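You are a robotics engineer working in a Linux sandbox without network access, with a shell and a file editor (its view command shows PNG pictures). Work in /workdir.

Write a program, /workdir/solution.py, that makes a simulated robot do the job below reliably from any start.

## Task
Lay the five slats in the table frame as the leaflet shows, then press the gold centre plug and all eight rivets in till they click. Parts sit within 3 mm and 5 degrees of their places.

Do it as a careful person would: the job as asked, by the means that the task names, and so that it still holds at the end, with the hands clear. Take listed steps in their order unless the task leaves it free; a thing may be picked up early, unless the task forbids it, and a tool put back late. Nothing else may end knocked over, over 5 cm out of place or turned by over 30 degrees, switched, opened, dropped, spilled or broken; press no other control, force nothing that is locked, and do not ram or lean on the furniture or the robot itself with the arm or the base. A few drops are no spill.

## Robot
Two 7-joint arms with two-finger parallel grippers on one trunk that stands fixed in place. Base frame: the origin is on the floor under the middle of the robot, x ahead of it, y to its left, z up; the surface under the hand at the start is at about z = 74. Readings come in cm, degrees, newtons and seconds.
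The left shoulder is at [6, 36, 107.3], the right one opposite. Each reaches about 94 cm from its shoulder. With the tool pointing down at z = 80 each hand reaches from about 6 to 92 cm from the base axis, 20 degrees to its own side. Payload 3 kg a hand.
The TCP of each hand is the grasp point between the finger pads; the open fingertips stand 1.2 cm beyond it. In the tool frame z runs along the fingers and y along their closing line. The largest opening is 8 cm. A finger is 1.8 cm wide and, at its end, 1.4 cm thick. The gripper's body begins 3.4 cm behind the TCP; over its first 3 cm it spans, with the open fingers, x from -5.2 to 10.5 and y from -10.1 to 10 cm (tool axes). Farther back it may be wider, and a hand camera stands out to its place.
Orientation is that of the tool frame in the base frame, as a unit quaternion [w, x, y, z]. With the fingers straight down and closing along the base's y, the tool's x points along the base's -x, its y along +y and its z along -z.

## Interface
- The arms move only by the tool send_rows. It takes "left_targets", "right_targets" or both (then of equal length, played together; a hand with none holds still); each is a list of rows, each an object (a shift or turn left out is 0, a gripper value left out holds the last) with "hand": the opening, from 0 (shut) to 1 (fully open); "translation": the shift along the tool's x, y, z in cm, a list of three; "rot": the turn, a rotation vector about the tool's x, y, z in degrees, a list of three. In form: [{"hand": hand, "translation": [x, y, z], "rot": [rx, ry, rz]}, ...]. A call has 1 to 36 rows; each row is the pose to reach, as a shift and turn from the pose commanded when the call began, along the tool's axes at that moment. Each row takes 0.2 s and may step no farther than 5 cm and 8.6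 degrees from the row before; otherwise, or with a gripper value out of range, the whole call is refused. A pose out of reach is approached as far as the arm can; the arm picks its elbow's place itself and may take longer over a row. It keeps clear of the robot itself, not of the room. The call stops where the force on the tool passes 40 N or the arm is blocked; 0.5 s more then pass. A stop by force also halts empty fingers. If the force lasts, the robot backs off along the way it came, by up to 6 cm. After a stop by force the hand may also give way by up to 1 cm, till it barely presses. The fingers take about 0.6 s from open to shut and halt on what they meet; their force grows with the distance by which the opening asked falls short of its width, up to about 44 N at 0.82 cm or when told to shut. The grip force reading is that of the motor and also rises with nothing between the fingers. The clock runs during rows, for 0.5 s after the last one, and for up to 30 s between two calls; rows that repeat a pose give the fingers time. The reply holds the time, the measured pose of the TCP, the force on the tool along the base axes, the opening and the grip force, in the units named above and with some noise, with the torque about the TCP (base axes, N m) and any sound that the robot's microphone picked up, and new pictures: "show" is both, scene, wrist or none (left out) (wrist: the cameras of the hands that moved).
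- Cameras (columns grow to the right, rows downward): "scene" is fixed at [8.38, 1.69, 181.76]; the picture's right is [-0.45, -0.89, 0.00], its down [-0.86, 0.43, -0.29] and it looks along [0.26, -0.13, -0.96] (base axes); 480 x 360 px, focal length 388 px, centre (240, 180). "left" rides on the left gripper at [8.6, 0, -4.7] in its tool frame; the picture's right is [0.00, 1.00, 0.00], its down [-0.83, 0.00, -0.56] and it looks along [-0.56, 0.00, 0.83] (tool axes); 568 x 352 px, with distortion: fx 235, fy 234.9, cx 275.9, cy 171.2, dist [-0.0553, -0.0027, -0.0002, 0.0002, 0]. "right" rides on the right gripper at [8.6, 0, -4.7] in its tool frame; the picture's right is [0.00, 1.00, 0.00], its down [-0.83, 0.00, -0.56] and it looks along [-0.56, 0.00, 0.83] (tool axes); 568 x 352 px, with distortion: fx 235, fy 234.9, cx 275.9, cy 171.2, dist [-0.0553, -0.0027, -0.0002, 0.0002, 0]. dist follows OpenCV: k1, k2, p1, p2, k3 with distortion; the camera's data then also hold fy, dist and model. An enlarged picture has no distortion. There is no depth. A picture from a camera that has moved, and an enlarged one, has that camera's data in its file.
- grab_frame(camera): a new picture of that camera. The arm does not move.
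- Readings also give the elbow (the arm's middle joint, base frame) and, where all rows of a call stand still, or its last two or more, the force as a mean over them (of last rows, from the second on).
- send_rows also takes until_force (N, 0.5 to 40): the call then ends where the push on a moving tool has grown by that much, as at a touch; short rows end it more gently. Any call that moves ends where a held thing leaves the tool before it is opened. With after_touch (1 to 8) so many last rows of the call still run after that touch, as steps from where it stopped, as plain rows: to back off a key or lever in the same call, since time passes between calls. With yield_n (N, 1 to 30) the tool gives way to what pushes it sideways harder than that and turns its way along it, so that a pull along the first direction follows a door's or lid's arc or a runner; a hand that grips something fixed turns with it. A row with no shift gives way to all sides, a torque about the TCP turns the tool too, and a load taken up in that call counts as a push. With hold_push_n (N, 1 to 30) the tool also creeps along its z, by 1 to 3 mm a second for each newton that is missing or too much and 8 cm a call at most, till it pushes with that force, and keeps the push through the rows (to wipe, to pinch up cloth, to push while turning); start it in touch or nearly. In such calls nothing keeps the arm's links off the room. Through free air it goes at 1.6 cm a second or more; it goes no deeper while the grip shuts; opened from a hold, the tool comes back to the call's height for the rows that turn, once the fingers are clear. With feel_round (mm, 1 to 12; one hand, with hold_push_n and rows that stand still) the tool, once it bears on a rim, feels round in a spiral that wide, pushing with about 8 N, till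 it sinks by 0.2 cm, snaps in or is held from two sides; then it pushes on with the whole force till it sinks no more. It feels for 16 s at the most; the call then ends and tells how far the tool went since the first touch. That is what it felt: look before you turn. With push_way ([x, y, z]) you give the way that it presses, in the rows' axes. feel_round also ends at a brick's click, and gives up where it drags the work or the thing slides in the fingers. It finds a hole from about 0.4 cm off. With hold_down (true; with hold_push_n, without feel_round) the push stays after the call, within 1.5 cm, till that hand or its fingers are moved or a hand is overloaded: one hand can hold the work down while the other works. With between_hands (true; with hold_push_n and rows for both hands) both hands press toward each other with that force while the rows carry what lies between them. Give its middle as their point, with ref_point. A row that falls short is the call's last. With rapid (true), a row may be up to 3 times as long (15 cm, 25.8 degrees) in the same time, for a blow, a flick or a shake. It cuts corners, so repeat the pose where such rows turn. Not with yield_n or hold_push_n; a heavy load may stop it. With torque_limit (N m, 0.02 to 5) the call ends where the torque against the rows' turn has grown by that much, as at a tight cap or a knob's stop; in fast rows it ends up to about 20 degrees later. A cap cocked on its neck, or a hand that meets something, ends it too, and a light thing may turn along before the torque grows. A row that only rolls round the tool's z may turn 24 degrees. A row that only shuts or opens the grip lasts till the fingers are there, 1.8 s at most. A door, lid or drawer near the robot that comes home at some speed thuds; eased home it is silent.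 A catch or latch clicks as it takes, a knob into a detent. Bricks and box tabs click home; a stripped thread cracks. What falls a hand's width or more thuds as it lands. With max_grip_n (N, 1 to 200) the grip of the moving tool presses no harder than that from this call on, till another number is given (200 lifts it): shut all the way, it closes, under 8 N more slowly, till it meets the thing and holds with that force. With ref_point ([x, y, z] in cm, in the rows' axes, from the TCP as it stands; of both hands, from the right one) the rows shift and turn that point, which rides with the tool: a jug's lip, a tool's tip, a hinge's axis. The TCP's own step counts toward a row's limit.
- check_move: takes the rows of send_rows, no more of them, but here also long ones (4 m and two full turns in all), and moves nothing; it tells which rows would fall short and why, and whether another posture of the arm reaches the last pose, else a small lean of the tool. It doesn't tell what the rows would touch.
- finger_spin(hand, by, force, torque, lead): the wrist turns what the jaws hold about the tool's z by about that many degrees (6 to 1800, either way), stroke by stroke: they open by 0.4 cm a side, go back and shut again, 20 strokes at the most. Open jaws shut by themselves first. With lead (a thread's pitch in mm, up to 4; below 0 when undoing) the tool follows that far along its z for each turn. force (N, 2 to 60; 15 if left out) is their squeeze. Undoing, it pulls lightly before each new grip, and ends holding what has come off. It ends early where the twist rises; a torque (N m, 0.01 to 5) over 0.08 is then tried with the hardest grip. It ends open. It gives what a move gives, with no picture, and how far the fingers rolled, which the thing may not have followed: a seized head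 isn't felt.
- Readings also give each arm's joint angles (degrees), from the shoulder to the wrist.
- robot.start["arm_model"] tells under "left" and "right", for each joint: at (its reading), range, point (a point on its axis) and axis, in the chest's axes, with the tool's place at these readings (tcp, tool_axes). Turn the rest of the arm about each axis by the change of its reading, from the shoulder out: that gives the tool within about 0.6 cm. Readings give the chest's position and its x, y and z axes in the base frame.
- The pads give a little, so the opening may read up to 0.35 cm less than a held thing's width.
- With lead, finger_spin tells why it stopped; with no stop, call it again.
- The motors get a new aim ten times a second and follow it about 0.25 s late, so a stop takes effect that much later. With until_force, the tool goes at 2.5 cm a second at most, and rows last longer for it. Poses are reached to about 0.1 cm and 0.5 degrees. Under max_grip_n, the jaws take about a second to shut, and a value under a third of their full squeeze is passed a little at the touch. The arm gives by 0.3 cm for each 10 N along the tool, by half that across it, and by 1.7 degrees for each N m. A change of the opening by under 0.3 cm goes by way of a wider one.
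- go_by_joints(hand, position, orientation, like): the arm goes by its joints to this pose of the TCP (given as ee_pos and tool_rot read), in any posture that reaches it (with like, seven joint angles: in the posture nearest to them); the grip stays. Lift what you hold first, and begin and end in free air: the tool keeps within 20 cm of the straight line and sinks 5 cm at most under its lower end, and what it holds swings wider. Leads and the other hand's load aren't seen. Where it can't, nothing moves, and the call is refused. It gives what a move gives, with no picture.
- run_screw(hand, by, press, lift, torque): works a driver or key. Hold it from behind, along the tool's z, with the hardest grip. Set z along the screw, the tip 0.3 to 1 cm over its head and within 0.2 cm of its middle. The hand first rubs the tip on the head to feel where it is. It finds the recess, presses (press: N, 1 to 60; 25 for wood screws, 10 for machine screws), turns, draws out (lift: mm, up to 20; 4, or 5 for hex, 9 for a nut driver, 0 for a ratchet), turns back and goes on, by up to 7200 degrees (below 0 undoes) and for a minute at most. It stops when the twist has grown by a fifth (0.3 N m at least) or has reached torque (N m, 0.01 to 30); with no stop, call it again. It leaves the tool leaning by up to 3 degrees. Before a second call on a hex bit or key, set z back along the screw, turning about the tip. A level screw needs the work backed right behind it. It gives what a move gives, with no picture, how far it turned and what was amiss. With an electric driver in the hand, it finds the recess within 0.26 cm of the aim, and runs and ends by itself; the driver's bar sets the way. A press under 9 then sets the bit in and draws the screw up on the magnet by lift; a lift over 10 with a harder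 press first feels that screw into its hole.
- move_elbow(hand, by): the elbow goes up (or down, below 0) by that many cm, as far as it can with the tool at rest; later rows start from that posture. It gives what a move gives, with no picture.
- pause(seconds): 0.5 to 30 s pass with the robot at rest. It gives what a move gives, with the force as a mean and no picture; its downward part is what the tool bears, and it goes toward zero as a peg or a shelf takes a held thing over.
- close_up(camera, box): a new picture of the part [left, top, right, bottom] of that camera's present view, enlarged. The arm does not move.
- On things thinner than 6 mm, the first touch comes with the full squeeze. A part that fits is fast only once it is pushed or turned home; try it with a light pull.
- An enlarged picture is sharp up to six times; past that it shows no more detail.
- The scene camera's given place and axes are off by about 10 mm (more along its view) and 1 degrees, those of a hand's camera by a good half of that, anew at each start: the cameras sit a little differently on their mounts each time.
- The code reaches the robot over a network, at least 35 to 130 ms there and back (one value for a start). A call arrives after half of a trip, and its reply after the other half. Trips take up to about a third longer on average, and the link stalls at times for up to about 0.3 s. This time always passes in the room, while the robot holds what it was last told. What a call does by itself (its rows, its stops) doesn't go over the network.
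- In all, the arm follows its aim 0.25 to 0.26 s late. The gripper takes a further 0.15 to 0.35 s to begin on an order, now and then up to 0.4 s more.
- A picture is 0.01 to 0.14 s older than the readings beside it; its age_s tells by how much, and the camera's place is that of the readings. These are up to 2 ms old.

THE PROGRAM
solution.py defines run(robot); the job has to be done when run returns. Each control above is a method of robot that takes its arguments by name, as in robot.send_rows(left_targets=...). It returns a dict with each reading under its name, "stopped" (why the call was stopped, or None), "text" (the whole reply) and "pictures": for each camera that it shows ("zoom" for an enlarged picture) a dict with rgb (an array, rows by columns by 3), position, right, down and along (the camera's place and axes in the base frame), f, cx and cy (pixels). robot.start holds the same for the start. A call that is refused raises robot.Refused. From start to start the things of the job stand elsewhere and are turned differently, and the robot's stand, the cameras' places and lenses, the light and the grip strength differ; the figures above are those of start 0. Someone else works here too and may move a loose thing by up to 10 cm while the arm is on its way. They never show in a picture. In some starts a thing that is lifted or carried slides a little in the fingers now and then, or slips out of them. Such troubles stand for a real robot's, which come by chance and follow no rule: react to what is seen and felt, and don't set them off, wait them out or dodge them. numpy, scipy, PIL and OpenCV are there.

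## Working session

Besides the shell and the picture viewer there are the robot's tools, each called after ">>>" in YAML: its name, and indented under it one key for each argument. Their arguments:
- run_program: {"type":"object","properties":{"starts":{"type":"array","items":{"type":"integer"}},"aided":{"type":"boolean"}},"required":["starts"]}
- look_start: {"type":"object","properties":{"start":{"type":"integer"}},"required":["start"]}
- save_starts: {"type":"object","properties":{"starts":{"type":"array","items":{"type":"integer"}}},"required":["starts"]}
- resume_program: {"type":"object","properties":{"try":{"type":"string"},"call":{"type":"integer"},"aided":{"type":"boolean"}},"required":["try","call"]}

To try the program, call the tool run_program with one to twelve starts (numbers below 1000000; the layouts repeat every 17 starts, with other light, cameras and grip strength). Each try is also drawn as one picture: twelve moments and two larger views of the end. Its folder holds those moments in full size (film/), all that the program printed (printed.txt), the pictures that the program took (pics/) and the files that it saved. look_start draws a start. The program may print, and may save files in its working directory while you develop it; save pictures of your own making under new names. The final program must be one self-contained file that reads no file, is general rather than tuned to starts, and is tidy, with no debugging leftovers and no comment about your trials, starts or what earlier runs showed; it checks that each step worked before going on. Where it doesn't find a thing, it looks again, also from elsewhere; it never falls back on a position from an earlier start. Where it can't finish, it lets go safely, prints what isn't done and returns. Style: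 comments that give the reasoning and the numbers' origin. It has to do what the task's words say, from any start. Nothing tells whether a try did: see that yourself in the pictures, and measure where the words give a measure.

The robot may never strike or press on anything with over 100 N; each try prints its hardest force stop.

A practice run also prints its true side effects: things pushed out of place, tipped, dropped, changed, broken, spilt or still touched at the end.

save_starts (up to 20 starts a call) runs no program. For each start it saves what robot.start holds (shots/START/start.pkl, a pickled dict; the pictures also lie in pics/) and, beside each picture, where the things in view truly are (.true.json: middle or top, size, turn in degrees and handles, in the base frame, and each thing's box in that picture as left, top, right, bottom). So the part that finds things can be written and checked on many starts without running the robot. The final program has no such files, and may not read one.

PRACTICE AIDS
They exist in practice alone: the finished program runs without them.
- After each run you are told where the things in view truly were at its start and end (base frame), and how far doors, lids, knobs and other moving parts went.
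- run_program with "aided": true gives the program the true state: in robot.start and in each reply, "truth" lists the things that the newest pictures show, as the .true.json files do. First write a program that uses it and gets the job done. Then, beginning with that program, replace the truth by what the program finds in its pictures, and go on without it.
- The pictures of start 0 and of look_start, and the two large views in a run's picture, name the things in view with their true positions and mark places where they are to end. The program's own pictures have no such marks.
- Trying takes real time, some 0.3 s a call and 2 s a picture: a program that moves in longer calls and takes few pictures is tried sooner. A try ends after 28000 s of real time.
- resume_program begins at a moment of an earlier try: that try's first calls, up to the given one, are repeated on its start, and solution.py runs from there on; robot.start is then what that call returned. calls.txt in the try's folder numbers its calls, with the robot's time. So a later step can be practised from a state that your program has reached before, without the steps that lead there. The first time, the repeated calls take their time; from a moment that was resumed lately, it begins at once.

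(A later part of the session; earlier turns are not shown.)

```bash
cd /workdir && ls && wc -l src/*.py && cat src/a_core.py
```

```text
__pycache__
dev_collect.py
dv.py
ed.py
geo1.py
geo2.py
geo3.py
lg.sh
lib0.py
mk.sh
mont.py
my
off.py
pics
runs
shots
solution.py
src
start0
t1.py
t10.py
t11.py
t12.py
t13.py
t14.py
t15.py
t16.py
t17.py
t18.py
t19.py
t2.py
t20.py
t3.py
t4.py
t5.py
t6.py
t7.py
t8.py
t9.py
vw.py
x1.py
  282 src/a_core.py
  239 src/b_vision.py
  120 src/c_things.py
  221 src/d_find.py
  164 src/e_plan.py
  260 src/f_scout.py
  342 src/g_job.py
   75 src/z_dev.py
 1703 total
"""Builds the side table top: five slats, the centre plug and eight rivets.

Both hand cameras are first calibrated on the frame's holes. Every part is then
found by fitting its known shape to pictures from two places, is measured again
in the fingers before it is set down, and is checked where it ends.
Lengths are in cm, angles in degrees, forces in N; poses are in the base frame.
"""
import copy
import functools
import itertools
import math

import cv2
import numpy as np
from scipy import ndimage
from scipy.spatial import ConvexHull
from scipy.spatial.transform import Rotation

# ---------------------------------------------------------------- geometry

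EX, EY, UP = np.eye(3)
DOWN = np.diag([-1.0, 1.0, -1.0])  # fingers down, camera on the robot's side


def unit(v):
    v = np.asarray(v, float)
    return v / np.maximum(np.linalg.norm(v, axis=-1, keepdims=True), 1e-9)


def turn(vector):
    """Rotation matrix of a rotation vector in degrees."""
    return cv2.Rodrigues(np.radians(np.asarray(vector, float)))[0]


def turn_vector(matrix):
    return Rotation.from_matrix(matrix).as_rotvec(degrees=True)


def angle_between(a, b):
    return math.degrees(math.acos(np.clip(unit(a) @ unit(b), -1, 1)))


def swing(a, b):
    """Rotation vector of the shortest turn that takes direction a to b."""
    return unit(np.cross(a, b)) * angle_between(a, b)


def wrap(angle):
    return (angle + 180) % 360 - 180


def heading(v):
    return math.degrees(math.atan2(v[1], v[0]))


class Pose:
    """A place p and axes R; a * b is the pose b given in a's axes."""

    def __init__(self, p=(0, 0, 0), R=np.eye(3)):
        self.p, self.R = np.array(p, float), np.array(R, float)

    def __mul__(self, other):
        return Pose(self.p + self.R @ other.p, self.R @ other.R)

    def inverse(self):
        return Pose(-self.R.T @ self.p, self.R.T)

    def to_base(self, points):
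        return np.asarray(points, float) @ self.R.T + self.p

    def to_local(self, points):
        return (np.asarray(points, float) - self.p) @ self.R

    def shifted(self, by):
        return Pose(self.p + by, self.R)

    def raised(self, by):
        return self.shifted(by * UP)

    def backed(self, by):
        """A tool pose drawn back along its fingers."""
        return self.shifted(-by * self.R[:, 2])

    def nudged(self, step):
        """Shifted by step[:3] and turned by step[3:6], both in its own axes."""
        return self * Pose(step[:3], turn(step[3:6]))


def tool_axes(yaw, tilt=0.0):
    """Fingers down, turned by yaw; a positive tilt lowers the camera's side."""
    return turn(yaw * UP) @ turn(tilt * EY) @ DOWN


def camera_axes(picture):
    axes = np.column_stack([picture[k] for k in ("right", "down", "along")])
    return Rotation.from_matrix(axes).as_matrix()


class Trouble(Exception):
    """A step did not work; the caller looks again and retries."""


def must(stopped):
    if stopped:
        raise Trouble(stopped)


# ---------------------------------------------------------------- the arms

FINGER_TIP = 1.2  # the fingertips stand this far beyond the TCP
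FULL_OPENING = 8.0

# Link lengths from robot.start["arm_model"]: shoulder to elbow, elbow to wrist,
# the wrist's offset from the tool's axis, and from there down to the TCP.
UPPER_ARM, FOREARM, WRIST_OFFSET, HAND_LENGTH = 32.66, 39.28, 8.8, 20.7
FOREARM_KINK = 12.1  # between the line from elbow to wrist and the forearm's roll axis
# Shoulder to wrist. Folded closer (elbow joint past 169) the arm throws its
# elbow sideways, where the wall is; the upper limit is an all but straight arm.
WRIST_RANGE = (24.2, 70.9)
# An upper arm that leans back farther than this can put the elbow into the wall.
UPPER_ARM_SLOPE = 97.0
LAST_JOINT_MIDDLE, LAST_JOINT_SWING = -45.0, 154.0  # -209 to 119, less 10 each way


class Robot:
    """The robot's controls, its newest readings and the sounds it has heard."""

    def __init__(self, controls):
        self.controls = controls
        self.readings = controls.start
        self.sounds = []
        self.left, self.right = Arm(self, "left"), Arm(self, "right")
        self.arms = (self.left, self.right)

    def call(self, name, **arguments):
        self.readings = getattr(self.controls, name)(**arguments)
        for line in self.readings["text"].splitlines():
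            if line.startswith("heard:"):
                self.sounds += line[6:].replace(",", " ").split()
        return self.readings["stopped"]


class Arm:
    def __init__(self, robot, side):
        self.robot, self.side = robot, side
        self.sign = 1 if side == "left" else -1
        start = robot.readings
        chest = Pose(start["chest position"], np.array(start["chest axes"]).T)
        self.shoulder = chest.to_base(start["arm_model"][side]["point"][0])
        picture = start["pictures"][side]
        self.given_mount = self.pose.inverse() * Pose(picture["position"], camera_axes(picture))
        self.mount = self.given_mount  # the camera in the tool frame, till it is calibrated
        self.white_balance = np.ones(3, np.float32)
        self.aim = self.pose  # the commanded pose, from which rows count
        self.held = None  # the part in the fingers; its pose is in the tool frame
        self.lens = {k: float(picture[k]) for k in ("f", "cx", "cy")}
        self.distortion = float(picture.get("dist", [0.0])[0])
        self.picture_size = np.array(picture["rgb"].shape[1::-1], float)

    def reading(self, name):
        return np.array(self.robot.readings[f"{self.side}_{name}"], float)

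    @property
    def pose(self):
        w, x, y, z = self.reading("tool_rot")
        return Pose(self.reading("ee_pos"), Rotation.from_quat([x, y, z, w]).as_matrix())

    @property
    def gap(self):
        return float(self.reading("finger_gap"))

    def holds(self, kind):
        """Whether the fingers are as far apart as on such a part; the pads give 0.1 cm."""
        return abs(self.gap - (kind.width - 0.1)) < 0.3

    def yaw_and_lean(self, pose):
        """Splits the tool's axes into a yaw and a lean away from the vertical.

        The yaw is counted within the last joint's range, so that going
        straight from one yaw to another never runs into that joint's stop.
        """
        lean = swing(-UP, pose.R[:, 2])
        yaw = heading(-(turn(-lean) @ pose.R)[:, 0])
        middle = heading(pose.p - self.shoulder) + self.sign * LAST_JOINT_MIDDLE
        return middle + wrap(yaw - middle), lean

    def reaches(self, pose):
        """Whether the pose is in easy reach with the elbow upright."""
        along = pose.R[:, 2]
        hand = pose.p - HAND_LENGTH * along - self.shoulder
        forearm = unit(hand * [1, 1, 0])
        for _ in range(5):  # the wrist's offset lies in the plane of forearm and tool
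            offset = unit(forearm - (forearm @ along) * along)
            wrist = hand - WRIST_OFFSET * offset
            span = np.linalg.norm(wrist)
            cosine = (span**2 + FOREARM**2 - UPPER_ARM**2) / (2 * span * FOREARM)
            slope = math.asin(wrist[2] / span) - math.acos(np.clip(cosine, -1, 1))
            slope -= math.radians(FOREARM_KINK)
            forearm = math.cos(slope) * unit(wrist * [1, 1, 0]) + math.sin(slope) * UP
        last_joint = self.sign * heading([-pose.R[:, 0] @ offset, -pose.R[:, 1] @ offset])
        cosine = (span**2 + UPPER_ARM**2 - FOREARM**2) / (2 * span * UPPER_ARM)
        upper_arm = math.degrees(math.asin(wrist[2] / span) + math.acos(np.clip(cosine, -1, 1)))
        return (WRIST_RANGE[0] < span < WRIST_RANGE[1] and upper_arm < UPPER_ARM_SLOPE
                and angle_between(forearm, along) > 12  # a straight wrist flips over
                and abs(wrap(last_joint - LAST_JOINT_MIDDLE)) < LAST_JOINT_SWING)

    def line(self, start, end, step=3.5, turn_step=7.5):
        """Poses from start to end, one a row, easing in and out on long ways."""
        (yaw0, lean0), (yaw1, lean1) = self.yaw_and_lean(start), self.yaw_and_lean(end)
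        sweep = math.hypot(yaw1 - yaw0, np.linalg.norm(lean1 - lean0))
        count = max(1, math.ceil(max(np.linalg.norm(end.p - start.p) / step, sweep / turn_step)))
        shares = np.ones(count) if count < 3 else np.r_[0.5, np.ones(count - 1), 0.5]
        return [Pose(start.p + s * (end.p - start.p),
                     turn(lean0 + s * (lean1 - lean0)) @ tool_axes(yaw0 + s * (yaw1 - yaw0)))
                for s in np.cumsum(shares) / shares.sum()]

    def play(self, poses, opening=None, **options):
        """Runs through the poses, one a row; returns why it stopped early, or None."""
        while poses:
            back, rows = self.aim.inverse(), []
            for pose in poses[:36]:
                step = back * pose
                rotation = turn_vector(step.R)
                if np.linalg.norm(rotation) > 160:  # rotation vectors wrap round at 180
                    break
                rows.append({"translation": step.p.tolist(), "rot": rotation.tolist()})
                if opening is not None:
                    rows[-1]["hand"] = float(np.clip(opening / FULL_OPENING, 0, 1))
            stopped = self.robot.call("send_rows", **{f"{self.side}_targets": rows}, **options)
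            if stopped:
                self.aim = self.pose
                return stopped
            self.aim, poses = poses[len(rows) - 1], poses[len(rows):]
        return None

    def move(self, *stations, step=3.5, rest=1, **options):
        """Moves in straight lines through the stations, then rests some rows."""
        poses, last = [], self.aim
        for station in stations:
            poses += self.line(last, station, step)
            last = station
        return self.play(poses + [last] * rest, **options)

    def settle_at(self, pose, within=0.1):
        """Comes to a pose in free air.

        Each move ends some 0.5 mm off at random, so a miss is mostly just tried
        again; a third of it is put down to the aim itself having drifted.
        """
        for _ in range(4):
            must(self.move(pose.raised(0.2), pose))
            miss = self.pose.p - pose.p
            self.aim = self.aim.shifted(miss / 3)
            if np.linalg.norm(miss) < within:
                break

    def fingers(self, opening, rows=3, **options):
        return self.play([self.aim] * rows, opening, **options)

    def raise_elbow(self):
        """Over many moves the elbow creeps sideways, and then it may meet the wall."""
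        _, lift, roll = np.radians(self.reading("joint angles")[:3])
        if abs(math.sin(lift) * math.sin(roll)) > 0.06:  # 2 cm out of the arm's upright plane
            self.robot.call("move_elbow", hand=self.side, by=5)

    def aimed_at(self, target, axes, distance):
        """The tool's pose with these axes that has the target on the camera's axis."""
        return Pose(target - axes @ (self.mount.p + distance * self.mount.R[:, 2]), axes)

    def picture(self, points):
        """A picture enlarged to the part of the view that holds these points."""
        seen = (self.pose * self.mount).to_local(points)
        seen = seen[:, :2] / np.maximum(seen[:, 2:], 1.0)
        seen *= 1 + self.distortion * np.minimum((seen**2).sum(1, keepdims=True), 2.0)
        pixels = seen * self.lens["f"] + [self.lens["cx"], self.lens["cy"]]
        size = self.picture_size
        low, high = np.clip(pixels.min(0), 0, size), np.clip(pixels.max(0), 0, size)
        half = size / 2 * max(((high - low) / size).max(), 1 / 6)  # sharp up to six times
        middle = np.clip((low + high) / 2, half, size - half)
        box = np.clip(np.r_[middle - half, middle + half], 0, np.r_[size, size])
        reply = self.robot.controls.close_up(camera=self.side, box=box.tolist())
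        return View(self, reply["pictures"]["zoom"])
```

```bash
cd /workdir && cat src/b_vision.py src/c_things.py
```

```text
# ---------------------------------------------------------------- pictures

def box(low, high):
    """The eight corners of a box."""
    return np.array(np.meshgrid(*zip(low, high)), float).reshape(3, -1).T


def surface(low, high, spacing):
    """Points over the faces of a box."""
    steps = [np.linspace(a, b, math.ceil((b - a) / spacing) + 1) for a, b in zip(low, high)]
    grid = np.array(np.meshgrid(*steps)).reshape(3, -1).T
    return grid[(np.isclose(grid, low) | np.isclose(grid, high)).any(1)]


def around(point, reach):
    return box(point - np.multiply(reach, 1.0), point + np.multiply(reach, 1.0))


def circle(radius, z, middle=(0, 0), count=36):
    a = np.linspace(0, 2 * np.pi, count, endpoint=False)
    return np.c_[middle[0] + radius * np.cos(a), middle[1] + radius * np.sin(a), np.full(count, z)]


def finger_solids(gap):
    """Both fingers in the tool frame: each a straight tip and a link slanting out."""
    tip = box([-0.9, gap / 2, -FINGER_TIP], [0.9, gap / 2 + 1.4, FINGER_TIP])
    link = np.r_[box([-1.0, gap / 2 + 0.9, -1.4], [1.0, gap / 2 + 1.8, -0.7]),
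                 box([-1.2, gap / 2 + 1.2, -6.0], [1.2, gap / 2 + 5.5, -3.4])]
    return [solid * [1, side, 1] for solid in (tip, link) for side in (1, -1)]


# Colour mixes that are high on one material and low on what lies round it.
DARK = (-1 / 3, -1 / 3, -1 / 3)
PALE = (1 / 3, 1 / 3, 1 / 3)
WOOD = (1.0, 0.0, -1.0)
BROWN = (1.0, -1.0, 0.0)
GOLD = (0.0, 1.0, -2.0)


class View:
    """One undistorted picture of a hand camera and the pose it was taken from."""

    def __init__(self, arm, picture):
        # The picture's axes come with one digit more than the tool's reading.
        self.arm, self.tool = arm, Pose(arm.pose.p, camera_axes(picture) @ arm.given_mount.R.T)
        self.f = float(picture["f"])
        self.centre = np.array([picture["cx"], picture["cy"]]) - 0.5  # pixels' middles
        self.rgb = picture["rgb"] * arm.white_balance
        self.blurs = {}
        self.free = np.ones(self.rgb.shape[:2], np.uint8)
        for solid in finger_solids(arm.gap):
            self.hide(self.tool.to_base(solid))

    @property
    def camera(self):
        return self.tool * self.arm.mount

    def blurred(self, blur):
        if blur not in self.blurs:
            self.blurs[blur] = cv2.GaussianBlur(self.rgb, (0, 0), blur)
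        return self.blurs[blur]

    def project(self, points, camera=None):
        seen = (camera or self.camera).to_local(points)
        return self.centre + self.f * seen[..., :2] / np.maximum(seen[..., 2:], 0.5)

    def scale(self, point):
        """Pixels to the cm at this point."""
        return self.f / np.maximum(self.camera.to_local(point)[..., 2], 0.5)

    def hide(self, points):
        """Marks what a convex thing covers as telling nothing."""
        hull = cv2.convexHull(self.project(points).astype(np.int32))
        cv2.fillConvexPoly(self.free, hull, 0)
        cv2.polylines(self.free, [hull], True, 0, 5)

    def without(self, pieces):
        """A copy of the view in which these convex pieces are hidden."""
        view = copy.copy(self)
        view.free = self.free.copy()
        for corners in pieces:
            view.hide(corners)
        return view

    def sees(self, pixels):
        return sample(self.free, pixels) > 0


def sample(image, pixels):
    """Image values at a list or a grid of pixels; zero outside the image."""
    grid = pixels.astype(np.float32).reshape(len(pixels), -1, 2)
    return cv2.remap(image, grid, None, cv2.INTER_LINEAR).reshape(pixels.shape[:-1] + image.shape[2:])


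def ground_grid(low, high, z, cell):
    """Points of a level plane: rows along x, columns along y."""
    x, y = np.meshgrid(np.arange(low[0], high[0], cell), np.arange(low[1], high[1], cell),
                       indexing="ij")
    return np.dstack([x, y, np.full(x.shape, z)])


# ---------------------------------------------------------------- fitting shapes to edges

class Shape:
    """A convex piece of a thing, with the colour mix that is higher inside it.

    Solid pieces merge into one silhouette; the others are marks such as holes.
    """

    def __init__(self, mix, corners, solid=True, spacing=0.15):
        self.mix, self.corners, self.solid, self.spacing = mix, corners, solid, spacing


def outline(view, pose, shapes):
    """Points on the shapes' outlines as this view shows them.

    Returns the points in the thing's own axes, the outward direction of each
    in the picture, and the number of the shape that it belongs to.
    """
    hulls, found = [], []
    for shape in shapes:
        pixels = view.project(pose.to_base(shape.corners)).astype(np.float32)
        order = cv2.convexHull(pixels, returnPoints=False)[:, 0]
        hulls.append(pixels[order])
        loop = np.r_[order, order[0]]
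        way = np.r_[0, np.cumsum(np.linalg.norm(np.diff(shape.corners[loop], axis=0), axis=1))]
        count = max(12, int(way[-1] / shape.spacing))
        at = (np.arange(count) + 0.5) * way[-1] / count
        points = np.column_stack([np.interp(at, way, c) for c in shape.corners[loop].T])
        along = unit(np.diff(pixels[loop], axis=0))[np.searchsorted(way, at) - 1]
        found.append((points, along[:, ::-1] * [1, -1]))
    cover = np.zeros(view.free.shape, np.uint8)
    for shape, hull in zip(shapes, hulls):
        if shape.solid:
            cv2.fillConvexPoly(cover, np.round(hull * 16).astype(np.int32), 1, shift=4)
    result = []
    for number, (points, outward) in enumerate(found):
        pixels = view.project(pose.to_base(points))
        keep = view.sees(pixels + 2 * outward) & view.sees(pixels - 2 * outward)
        if shapes[number].solid:
            keep &= sample(cover, pixels + 2.5 * outward) == 0
        result.append((points[keep], outward[keep], np.full(keep.sum(), number)))
    return [np.concatenate(column) for column in zip(*result)]


class Edges:
    """For each outline point, the edge that the picture has within reach of it."""

    def __init__(self, view, pose, shapes, reach):
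        self.view = view
        self.points, self.outward, self.shape = outline(view, pose, shapes)
        self.pixels = view.project(pose.to_base(self.points))
        self.scale = view.scale(pose.to_base(self.points))
        self.found = np.zeros(len(self.points), bool)
        if not len(self.points):
            return
        span = max(reach * float(np.median(self.scale)), 2.0)
        blur = 0.7 * 1.5 ** max(0, round(math.log(span / 6, 1.5)))  # an eighth of the span
        stride = blur / 2
        steps = np.arange(-math.ceil(span / stride) - 1, math.ceil(span / stride) + 2) * stride
        lines = self.pixels[:, None] + steps[:, None] * self.outward[:, None]
        colours = sample(view.blurred(blur), lines)
        mixes = np.array([shape.mix for shape in shapes])[self.shape]
        fall = -np.gradient(np.einsum("nsc,nc->ns", colours, mixes), stride, axis=1)
        fall *= ndimage.minimum_filter1d(view.sees(lines), 3, axis=1)
        peak = (fall[:, 1:-1] > fall[:, :-2]) & (fall[:, 1:-1] >= fall[:, 2:])
        nearness = np.exp(-(steps[1:-1] / span) ** 2)
        rows, best = np.arange(len(fall)), (peak * fall[:, 1:-1] * nearness).argmax(1) + 1
        before, top, after = (fall[rows, best + k] for k in (-1, 0, 1))
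        bend = np.minimum(before - 2 * top + after, -1e-6)
        offset = steps[best] + stride * np.clip((before - after) / (2 * bend), -1, 1)
        self.pixels = self.pixels + offset[:, None] * self.outward
        # The step across the edge, as a share of the brightness there; the lens
        # adds about a pixel of blur. Grain alone stays under 0.1.
        contrast = top * 2.5 * math.hypot(blur, 1.0) / (colours[rows, best].mean(1) + 10)
        self.found = peak[rows, best - 1] & (contrast > 0.12)

    def misses(self, pose, camera=None):
        """How far, in cm, each found edge lies from the outline at this pose."""
        pixels = self.view.project(pose.to_base(self.points), camera)
        return (((pixels - self.pixels) * self.outward).sum(1) / self.scale)[self.found]


def solve(misses, leeway, offset, reach):
    """The change of the unknowns that makes the misses small, heedless of strays.

    leeway is how far each unknown may plausibly be from its first guess, and
    offset how far it has gone from there already.
    """
    size = np.asarray(leeway, float)
    first = misses(0 * size)
    slopes = np.column_stack([(misses(row) - first) * 1e3 for row in np.diag(size) * 1e-3])
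    gone = np.divide(offset, size, out=np.zeros(len(size)), where=size > 0)
    step, noise = np.zeros(len(size)), reach
    for _ in range(8):
        left = first + slopes @ step
        # Neighbouring points share their errors, so ten count as one.
        weights = 0.1 / noise**2 / (1 + (left / noise) ** 2) ** 2
        step = -np.linalg.solve(slopes.T * weights @ slopes + np.eye(len(size)),
                                slopes.T * weights @ first + gone)
        noise = max(0.7 * noise, reach / 4)
    return step * size


def reaches(first, last=0.1):
    """Search distances, narrowing from the first guess's error to the fit's own."""
    return np.geomspace(first, last, max(3, int(2 + 2 * math.log2(first / last))))


class Fit:
    """A thing's pose fitted to its edges in some views, and how well they agree."""

    def __init__(self, views, pose, shapes, leeway, reach):
        offset = np.zeros(6)
        for distance in reaches(reach):
            edges = [Edges(view, pose, shapes, distance) for view in views]
            step = solve(lambda x: np.concatenate([e.misses(pose.nudged(x)) for e in edges]),
                         leeway, offset, distance)
            pose, offset = pose.nudged(step), offset + step
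        self.pose = pose
        hits = []
        for e in edges:
            hit = e.found.copy()
            hit[e.found] = np.abs(e.misses(pose)) < np.maximum(0.05, 0.8 / e.scale[e.found])
            hits.append(hit)
        self.hits = np.concatenate(hits)
        self.points = np.concatenate([e.points for e in edges])
        self.shape = np.concatenate([e.shape for e in edges])
        self.edges = edges

    def share(self, which=slice(None)):
        """The share of the outline, or of some of its points, that lies on an edge."""
        return self.hits[which].sum() / max(len(self.hits[which]), 10)

    def evenness(self):
        """The mean share over the shapes in view, so that a small hole counts like a long side."""
        return np.mean([self.share(self.shape == number) for number in np.unique(self.shape)] or [0])


# ---------------------------------------------------------------- the things of the job
# All sizes were measured in calibrated pictures. Heights count from the top of
# the frame's rails; x runs along the slats as they lie in the frame.

BOARD_Z, TABLE_Z = -3.4, -4.5
BOARD_COLOUR = np.array([0.86, 1.0, 0.88])
FRAME_RADIUS, RING_Z = 15.0, 0.5
FRAME_BULK = np.r_[circle(FRAME_RADIUS, BOARD_Z), circle(FRAME_RADIUS, RING_Z)]
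RAIL_X, SEAT_PITCH = 5.2, 5.5
RAILS = [Shape(BROWN, box([x - 1.1, -12.9, 0], [x + 1.1, 12.9, 0]), spacing=0.5)
         for x in (-RAIL_X, RAIL_X)] + [Shape(BROWN, box([-5, -1.6, 0], [5, 1.6, 0]), spacing=0.5)]
RING = Shape(BROWN, circle(FRAME_RADIUS, RING_Z, count=144), False, 0.5)
SPACERS = [box([x - 1.1, y - 0.7, 0], [x + 1.1, y + 0.7, 0.6])
           for x in (-RAIL_X, RAIL_X) for y in SEAT_PITCH * np.array([-1.5, -0.5, 0.5, 1.5])]
RAIL_HOLES = [Shape(DARK, circle(0.77, 0), False, 0.2)] + [
    Shape(DARK, circle(0.353, 0, (x, seat * SEAT_PITCH)), False, 0.2)
    for x in (-RAIL_X, RAIL_X) for seat in (-2, -1, 1, 2)]


def calibrate(arm, views, frame):
    """Fits the camera's place on the hand and the frame's pose together."""
    arm.mount = arm.given_mount
    leeway, offset = [2, 2, 1, 0, 0, 5] + [1] * 6, np.zeros(12)
    for reach in reaches(2.0):
        shapes = RAILS + [RING] + (RAIL_HOLES if reach < 0.5 else [])
        edges = [Edges(view, frame, shapes, reach) for view in views]
        step = solve(lambda x: np.concatenate([
            e.misses(frame.nudged(x[:6]), e.view.tool * arm.mount.nudged(x[6:])) for e in edges
        ]), leeway, offset, reach)
        frame, arm.mount, offset = frame.nudged(step[:6]), arm.mount.nudged(step[6:]), offset + step
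    return frame


class SlatKind:
    """A slat: origin in the middle of its top face, the curved ends toward +y."""
    width, thickness = 4.0, 1.4

    def __init__(self, name, seat):
        self.name, self.seat = name, seat
        y = np.linspace(-2, 2, 9)
        x = np.sqrt(14.1**2 - (y + seat * SEAT_PITCH) ** 2)  # the ends lie on one circle
        self.top = np.c_[np.r_[x, -x[::-1]], np.r_[y, y[::-1]], np.zeros(18)]
        self.corners = np.r_[self.top, self.top - self.thickness * UP]
        self.holes = [(0, 0.81)] if seat == 0 else [(-RAIL_X, 0.39), (RAIL_X, 0.39)]
        self.solids = [self.corners]
        self.skin = surface(self.corners.min(0), self.corners.max(0), 1.4)
        self.shapes = [Shape(WOOD, self.top, spacing=0.3)] + [
            Shape(DARK, circle(radius, 0, (x, 0)), False, 0.1) for x, radius in self.holes]


def rounded_cylinder(radius, flat_end, round_end, rounding):
    way, a = np.sign(round_end - flat_end), np.linspace(0, np.pi / 2, 4)
    return np.concatenate([circle(radius, flat_end)] + [
        circle(radius - rounding * (1 - c), round_end - way * rounding * (1 - s))
        for c, s in zip(np.cos(a), np.sin(a))])


class PinKind:
    """A rivet or the plug: origin in its head, the stem toward -z."""
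    top, underside, tip = 0.5, -0.4, -2.5

    def __init__(self, name, mix, head_radius, stem_radius, hole_radius):
        self.name = name
        self.width, self.stem_radius, self.hole_radius = 2 * head_radius, stem_radius, hole_radius
        self.solids = [rounded_cylinder(head_radius, self.underside, self.top, 0.22),
                       rounded_cylinder(stem_radius, 0.0, self.tip, 0.12)]
        self.corners = np.concatenate(self.solids)
        self.skin = self.corners[::4]
        self.shapes = [Shape(mix, self.solids[0], spacing=0.1),
                       Shape(DARK, self.solids[1], spacing=0.1)]


LONG, MIDDLING, SHORT = SLATS = [SlatKind(name + " slat", seat) for seat, name
                                 in enumerate(("long", "middling", "short"))]
PLUG = PinKind("plug", GOLD, 1.39, 0.69, 0.81)
RIVET = PinKind("rivet", DARK, 0.7, 0.29, 0.39)

PINS = [PLUG, RIVET]
KINDS = SLATS + PINS  # in the leaflet's order

# About the board's middle: its three fixed wooden holders, and the room round it.
HOLDERS = [box([-half, y - 1.5, BOARD_Z], [half, y + 1.5, -1.1])
           for half, y in ((9, 40.5), (9, -34.5), (1.5, -40))]
BOARD = box([-17, -43, TABLE_Z], [17, 43, BOARD_Z])
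TABLE = box([-22, -70, TABLE_Z - 5], [70, 70, TABLE_Z])
WALL = box([-80, 61, -20], [80, 80, 80])
LEAFLET_AREA = box([24, -30, TABLE_Z], [45, 30, 22])

# The leaflet is a tent card; its origin is the middle of its footprint.
LEAFLET = np.array([[x, y, z] for x, z in ((-9.65, 0), (0, 26.5), (9.65, 0)) for y in (-21, 21)])


class Part:
    def __init__(self, kind, pose, quality=1.0):
        self.kind, self.pose, self.quality = kind, pose, quality
        self.failures = 0

    @property
    def pieces(self):
        return [self.pose.to_base(corners) for corners in self.kind.solids]


def pieces_of(parts):
    return [piece for part in parts for piece in part.pieces]


class Place:
    """Where a part is to end, in the frame's axes; a pin's place names the slat that it holds."""

    def __init__(self, kind, pose, slat=None):
        self.kind, self.pose, self.slat = kind, pose, slat


SEATS = [Place(SLATS[abs(seat)], Pose([0, seat * SEAT_PITCH, SlatKind.thickness], turn(180 * (seat < 0) * UP)))
         for seat in (0, 1, -1, 2, -2)]
PLACES = SEATS + [Place(PLUG if seat.kind is LONG else RIVET,
                        Pose(seat.pose.to_base([x, 0, -PinKind.underside])), seat)
                  for seat in SEATS for x, _ in seat.kind.holes]
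```

```bash
cd /workdir && cat src/d_find.py src/e_plan.py
```

```text
# ---------------------------------------------------------------- finding things

def ramp(values, low, high):
    return np.clip((values - low) / (high - low), 0, 1).astype(np.float32)


def disc(radius):
    size = 2 * int(radius) + 1
    return cv2.getStructuringElement(cv2.MORPH_ELLIPSE, (size, size))


def woodness(view):
    """Red less blue, over the brightness: teak has 0.5 to 1, all else under 0.3."""
    rgb = view.blurred(0.7)
    return ramp((rgb[..., 0] - rgb[..., 2]) / (rgb.mean(2) + 5), 0.25, 0.5)


def goldness(view):
    """The lack of blue against green: about 0.8 on the plug, 0.5 on teak."""
    rgb = view.blurred(0.7)
    return ramp((rgb[..., 1] - rgb[..., 2]) / (rgb[..., 1] + 10), 0.45, 0.65)


def blackness(view, scale):
    """Small colourless patches that are darker, or less green, than what is round them.

    A head's top can shine as bright as the board, but it is never green, while
    a shadow on the board always is.
    """
    rgb = view.blurred(0.7)
    light = rgb.mean(2) + 1
    green = cv2.GaussianBlur((rgb[..., 1] - rgb[..., 0]) / (light + 10), (0, 0), 0.7)
    window = np.ones((2 * int(1.5 * scale) + 1,) * 2)
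    darker = 1 - light / cv2.morphologyEx(light, cv2.MORPH_CLOSE, window)
    greyer = cv2.morphologyEx(np.maximum(green, 0), cv2.MORPH_CLOSE, window) - np.maximum(green, 0)
    return (np.maximum(ramp(darker, 0.15, 0.5), ramp(greyer, 0.04, 0.1) * ramp(darker, 0, 0.05))
            * (1 - ramp(green, 0.05, 0.13)) * (1 - woodness(view)))


def seen_at(views, images, points):
    """Each view's image at the points, and whether the view sees them."""
    pixels = [view.project(points) for view in views]
    return (np.array([sample(image, at) for image, at in zip(images, pixels)]),
            np.array([view.sees(at) for view, at in zip(views, pixels)]))


def mean_seen(values, seen, least=1):
    count = seen.sum(0)
    return ((values * seen).sum(0) / np.maximum(count, 1) * (count >= least)).astype(np.float32)


def stencil(polygons, yaw, half, cell):
    """Convex outlines, turned by yaw and filled in on a square grid round the origin."""
    middle = int(half / cell)
    image = np.zeros((2 * middle + 1,) * 2, np.float32)
    for polygon in polygons:
        corners = (polygon @ turn(yaw * UP).T)[:, 1::-1] / cell + middle
        cv2.fillConvexPoly(image, cv2.convexHull(np.round(16 * corners).astype(np.int32)), 1, shift=4)
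    return image


def best_match(image, grid, templates):
    """The score and pose of the best of the (yaw, template) pairs on a ground grid."""
    best = (-np.inf, None)
    for yaw, template in templates:
        scores = cv2.filter2D(image, -1, template, borderType=cv2.BORDER_CONSTANT)
        at = np.unravel_index(scores.argmax(), scores.shape)
        if scores[at] > best[0]:
            best = (scores[at], Pose(grid[at], turn(yaw * UP)))
    return best


def contrast_template(inside, rim):
    """Scores the mean inside a stencil less the mean of a rim of so many cells round it."""
    outside = cv2.dilate(inside, disc(rim)) - inside
    return inside / inside.sum() - outside / outside.sum()


def find_frame(view, grid, cell, yaws, laid=()):
    """Ring, rails and laid slats, brown on the green board; None if they aren't there."""
    redness = np.log((view.rgb[..., 0] + 5) / (view.rgb[..., 1] + 5))
    values, seen = seen_at([view], [redness], grid)
    green = np.percentile(values[seen], 5)
    image = ramp(values[0] - green, 0.05, 0.25)
    templates = []
    ring = stencil([RING.corners], 0, 17, cell) - stencil([RING.corners * 0.94], 0, 17, cell)
    for yaw in yaws:
        rails = stencil([rail.corners for rail in RAILS] + list(laid), yaw, 17, cell)
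        templates.append((yaw, contrast_template(np.maximum(ring, rails), 1.6 / cell)))
    score, pose = best_match(image, grid, templates)
    return pose if score > 0.3 else None  # the frame scores about 0.6


def balance_white(arm, view, frame):
    """Takes out the camera's colour cast by the board's green round the frame."""
    pixels = view.project(frame.to_base(ground_grid((-16, -16), (16, 16), BOARD_Z, 0.5)))
    colours = sample(view.rgb, pixels)[view.sees(pixels)] + 1
    green = colours[:, 1] / colours[:, 0]
    board = np.median(colours[green > np.percentile(green, 80)], axis=0)
    arm.white_balance = (arm.white_balance * BOARD_COLOUR * board[1] / board).astype(np.float32)


def find_leaflet(views, board):
    """The white card behind the board: paler inside its front's border than the table outside."""
    def border(inset):
        side = np.linspace(inset / 28, 0.6, 10)[:, None] * [9.65, 0, 26.5] + [-9.65, 0, 0]
        foot = side[0] + np.linspace(-20, 20, 12)[:, None] * EY
        return np.r_[foot, side + (21 - inset) * EY, side - (21 - inset) * EY]

    # Closing wipes out the print on the card.
    colours = [np.log(cv2.morphologyEx(view.blurred(0.7), cv2.MORPH_CLOSE, disc(3)) + 1)
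               for view in views]
    places = ground_grid((22, -20), (46, 20), TABLE_Z, 0.8).reshape(-1, 1, 3)
    best = (-np.inf, None)
    for yaw in range(-30, 31, 3):
        (inside, seen), (outside, seen_too) = (
            seen_at(views, colours, board.to_base(places + border(inset) @ turn(yaw * UP).T))
            for inset in (0.8, -0.8))
        grey = np.abs(outside[..., 0] - outside[..., 1]) < 0.06
        paler = np.clip(inside.min(-1) - outside.max(-1), -0.2, 0.2) * grey
        scores = mean_seen(paler, seen & seen_too).mean(1)
        if scores.max() > best[0]:
            best = (scores.max(), board * Pose(places[scores.argmax(), 0], turn(yaw * UP)))
    front = [Shape(PALE, LEAFLET[:4], spacing=1.0)]
    return Fit(views, best[1], front, [1, 1, 0, 0, 0, 3], 1.5).pose if best[0] > 0.04 else None


SLAT_LEEWAY = [2, 2, 1.5, 3, 4, 8]


def fit_slat(views, kind, pose, reach, leeway=SLAT_LEEWAY):
    """The slat's pose, and a score from 0 to 1 in which sides, ends and holes count alike."""
    if reach > 0.5:  # from far off the small holes would catch on to the wrong edges
        pose = Fit(views, pose, kind.shapes[:1], leeway, reach).pose
    fit = Fit(views, pose, kind.shapes, leeway, 0.4)
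    piece = np.where(fit.shape > 0, 2, np.abs(fit.points[:, 1]) < 1.99)
    return fit.pose, np.mean([fit.share(piece == number) for number in np.unique(piece)] or [0])


def find_slats(views, grid, cell):
    """The slats that lie in the area of a ground grid, best match first."""
    wood = mean_seen(*seen_at(views, [woodness(view) for view in views], grid))
    templates = {kind: [(yaw, contrast_template(stencil([kind.top], yaw, 16, cell), 1 / cell))
                        for yaw in range(0, 360 if kind.seat else 180, 4)] for kind in SLATS}
    found = []
    for _ in range(8):
        score, rough = max((best_match(wood, grid, templates[kind]) for kind in SLATS),
                           key=lambda match: match[0])
        if score < 0.3:
            break
        # The stencils differ little, so the edges and holes decide which slat it is.
        fits = [(kind, *fit_slat(views, kind, rough.nudged([0, 0, 0, 0, 0, flip]), 1.5))
                for kind in SLATS for flip in ((0, 180) if kind.seat else (0,))]
        kind, pose, quality = max(fits, key=lambda fit: fit[2])
        if quality > 0.5:
            found.append(Part(kind, pose, quality))
        else:
            pose = rough
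        place = np.abs(pose.to_local(grid))
        wood[(place[..., 0] < kind.top[:, 0].max() + 0.5) & (place[..., 1] < 2.3)] = 0
    return found


def directions(count):
    """Directions spread evenly from straight up to somewhat below level."""
    z = np.linspace(1, -0.35, count)
    a = np.arange(count) * np.pi * (3 - math.sqrt(5))
    return np.c_[np.sqrt(1 - z**2) * np.cos(a), np.sqrt(1 - z**2) * np.sin(a), z]


def fit_pin(views, kind, pose, reach, leeway=(1, 1, 1, 25, 25, 0)):
    fit = Fit(views, pose, kind.shapes, leeway, reach)
    return fit.pose, fit.share()


def stem_direction(views, black, kind, head):
    """The pin's axis whose stem, where it shows beside the head, covers most black."""
    axes = directions(300)
    stems = head + axes[:, None] * np.linspace(-0.6, kind.tip, 8)[:, None]
    gain = np.zeros(len(axes))
    for view, image in zip(views, black):
        pixels = view.project(stems)
        out = np.linalg.norm(pixels - view.project(head), axis=2) / view.scale(head)
        shown = np.diff(np.maximum(out, kind.width / 2), axis=1) * view.sees(pixels[:, 1:])
        gain += ((sample(image, pixels[:, 1:]) - 0.6) * shown).sum(1)
    return axes[gain.argmax()]


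def find_pins(views, kind, grid, cell, heights, most=20):
    """Pins of one kind over a ground grid: blobs that all views put in one place."""
    black = [blackness(view, float(np.median(view.scale(grid)))) for view in views]
    heads = [goldness(view) for view in views] if kind is PLUG else black
    blob = contrast_template(stencil([circle(0.4 * kind.width, 0)], 0, 3, cell), 0.9 / cell)
    scores = []
    for height in heights:
        values, seen = seen_at(views, heads, grid + height * UP)
        values = np.array([cv2.filter2D(layer, -1, blob) for layer in values])
        seen = np.array([cv2.erode(layer.astype(np.uint8), disc(0.7 / cell)) for layer in seen])
        # The square root lets a view that shows nothing there weigh heavily.
        scores.append(mean_seen(np.sqrt(np.maximum(values, 0)), seen, least=2) ** 2)
    scores, found = np.array(scores), []
    for _ in range(most):
        level, row, column = np.unravel_index(scores.argmax(), scores.shape)
        if scores[level, row, column] < 0.25:
            break
        head = grid[row, column] + heights[level] * UP
        scores[:, np.linalg.norm((grid - head)[..., :2], axis=2) < kind.width / 2 + 0.5] = 0
        if mean_seen(*seen_at(views, heads, head[None]))[0] < 0.3:
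            continue  # made up of the rays to pins that are found already
        pose, quality = max((fit_pin(views, kind, Pose(head, turn(swing(UP, axis))), 0.5)
                             for axis in (UP, stem_direction(views, black, kind, head))),
                            key=lambda fit: fit[1])
        if quality > 0.62:
            found.append(Part(kind, pose, quality))
            for view, image in zip(views, heads):
                for solid in kind.solids:
                    hull = cv2.convexHull(view.project(pose.to_base(solid * 1.2)).astype(np.int32))
                    cv2.fillConvexPoly(image, hull, 0)
    return found


# ---------------------------------------------------------------- room for the hand

# In the tool frame: the gripper's body, the box on its back, the camera, the wrist.
HAND_BODY = np.concatenate([surface([-2.3, -10.1, -6.4], [2.3, 10.1, -3.4], 1.0),
                            surface([-2.3, -10.1, -11.0], [2.3, 10.1, -7.4], 2.5),
                            surface([-5.2, -5.0, -8.5], [-2.3, 5.0, -4.7], 1.0),
                            surface([2.3, -2.5, -9.0], [9.7, 2.5, -5.0], 1.0),
                            surface([9.7, -2.5, -10.0], [11.3, 2.5, -6.4], 1.0),
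                            surface([-4.4, -4.4, -15.0], [4.4, 4.4, -11.0], 2.2),
                            surface([-7.0, -7.0, -28.0], [7.0, 7.0, -15.0], 3.5)])


@functools.lru_cache(maxsize=None)
def hand_points(shut, opened):
    """The hand, with the room its fingers sweep between two openings."""
    finger = []
    for z in np.r_[np.arange(FINGER_TIP, -2.0, -0.39), -2.7, -3.4]:
        # Measured in the hand camera: a finger swells over the 3.1 cm behind its tip.
        half, thickness = (np.interp(z, [-1.9, FINGER_TIP], ends) for ends in ([1.05, 0.9], [2.5, 1.4]))
        finger.append(surface([-half, shut / 2, z], [half, opened / 2 + thickness, z], 0.55))
    finger = np.concatenate(finger)
    return np.concatenate([finger, finger * [1, -1, 1], HAND_BODY])


class Solid:
    """A convex obstacle, grown by a margin."""

    def __init__(self, corners, margin=0.0):
        self.planes = np.unique(ConvexHull(corners).equations.round(4), axis=0)
        self.margin = margin
        self.low, self.high = corners.min(0) - margin, corners.max(0) + margin


def clearance(points, solids, enough=1.0):
    """The least distance from the points to the solids, as far as it is under enough."""
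    least, low, high = enough, points.min(0), points.max(0)
    for solid in solids:
        if (low - solid.high).max() < least and (solid.low - high).max() < least:
            near = points[((points > solid.low - enough) & (points < solid.high + enough)).all(1)]
            if len(near):
                depth = (near @ solid.planes[:, :3].T + solid.planes[:, 3]).max(1).min()
                least = min(least, depth - solid.margin)
    return least


class Bench:
    """What is known of the things on the bench."""

    def __init__(self, frame):
        self.board = frame  # the frame starts out in the board's middle
        self.frame = frame
        self.leaflet = None
        self.loose = []  # parts, in the base frame
        self.fitted = {}  # by their place; their poses are in the frame's axes

    def fitted_parts(self, kinds=KINDS):
        return [Part(part.kind, self.frame * part.pose)
                for part in self.fitted.values() if part.kind in kinds]

    def free_places(self, kind):
        return [place for place in PLACES if place.kind is kind and place not in self.fitted]

    def unaccounted(self, kind):
        """How many parts of a kind are neither fitted nor known to lie anywhere."""
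        return len(self.free_places(kind)) - sum(part.kind is kind for part in self.loose)

    def things(self, without=None):
        """The holders, the frame and the parts, as obstacles."""
        pieces = [self.board.to_base(corners) for corners in HOLDERS]
        pieces.append(self.frame.to_base(FRAME_BULK))
        for part in self.loose + self.fitted_parts():
            if part is not without:
                pieces += part.pieces
        return [Solid(corners) for corners in pieces]

    def solids(self, without=None):
        """All that the hand has to keep off."""
        # Till the leaflet is found, the whole bench behind the board is out of bounds.
        leaflet = self.leaflet.to_base(LEAFLET) if self.leaflet else self.board.to_base(LEAFLET_AREA)
        return self.things(without) + [
            Solid(self.board.to_base(TABLE)), Solid(self.board.to_base(BOARD)),
            Solid(self.board.to_base(WALL), 1.5), Solid(leaflet, 1.0)]


class Grip:
    """A way to hold a part: the part's pose in the tool frame, and what speaks against it."""

    def __init__(self, held, opening, cost):
        self.held, self.opening, self.cost = held, opening, cost

    def tool(self, part_pose):
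        return part_pose * self.held.inverse()


def lean_of(tool):
    return angle_between(tool.R[:, 2], -UP)


def slat_grips(kind):
    """Across the slat, near its middle, and only 0.5 cm deep.

    A finger is all but as thick as the gap between two laid slats, so it has
    to stay above the neighbour while the slat is already between the spacers.
    """
    straight = min(kind.top[8, 0] - 1.0, 8.0)  # the fingers have to bear on both long sides
    for flip, pitch, room in itertools.product((0, 180), (0, 12, -12, 24, -24), (1.6, 1.0, 0.6)):
        for shift in np.linspace(-straight, straight, 17):
            axes = tool_axes(flip, pitch)
            lowest = FINGER_TIP * abs(axes[2, 2]) + 0.9 * abs(axes[2, 0])
            tool = Pose([shift, 0, lowest - 1.0], axes)
            yield Grip(tool.inverse(), kind.width + room,
                       abs(shift) / 3 + abs(pitch) / 8 + 0.5 * (1.6 - room))


def pin_grips(pin):
    """By the head; best in the pads' lengthwise groove, the fingertips level with its underside."""
    upright = pin.pose.R[2, 2] > math.cos(math.radians(15))
    level = heading(np.cross(pin.pose.R[2], UP)) - 90  # the spin that has both pads at one height
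    spins = np.arange(0, 360, 15) if upright else level + np.array([0, 180, 12, 192, -12, 168])
    pitches = (0, 8, -8, 16, -16, 24, -24) if upright else np.arange(-180, 180, 5)
    for spin, pitch in itertools.product(spins, pitches):
        axes = tool_axes(spin, pitch)
        tool = pin.pose * Pose(R=axes)
        if lean_of(tool) > 50:
            continue
        for side, depth, room in itertools.product((0, 0.35, -0.35), (0.85, 0.65, 1.05, 1.2), (1.4, 0.7)):
            yield Grip(Pose([side, 0, depth], axes.T), pin.kind.width + room,
                       abs(pitch) / 8 + 3 * abs(side) + 3 * abs(depth - 0.85) + 0.5 * (1.4 - room)
                       + (lean_of(tool) / 30) ** 2 + 5 * abs(tool.R[2, 1]))


def crowding(room):
    """The cost of a clearance; the arm keeps to its aim within about 0.1 cm."""
    return math.inf if room < 0.1 else 0.4 / room - 0.4


def awkwardness(arm, tool):
    """A slight cost for a hand that is far from its easiest yaw and upright."""
    yaw, _ = arm.yaw_and_lean(tool)
    return (wrap(yaw) / 120) ** 2 + (lean_of(tool) / 40) ** 2


def cheapest(options, first_cost, further_cost):
    """The option with the least sum of both costs, and that sum; the second is slow to get."""
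    best, least = None, math.inf
    for cost, option in sorted(((first_cost(o), o) for o in options), key=lambda pair: pair[0]):
        if cost >= least:
            break
        cost += further_cost(option)
        if cost < least:
            best, least = option, cost
    return best, least


def approach_room(arm, tool, points, solids):
    """The hand's clearance on its way down to this pose; none if it is out of reach."""
    if not (arm.reaches(tool) and arm.reaches(tool.raised(9))):
        return 0.0
    room = clearance(tool.to_base(points), solids)
    if room >= 0.1:
        room = min([room] + [clearance(tool.raised(h).to_base(points), solids) for h in (1, 4, 8)])
    return room
```

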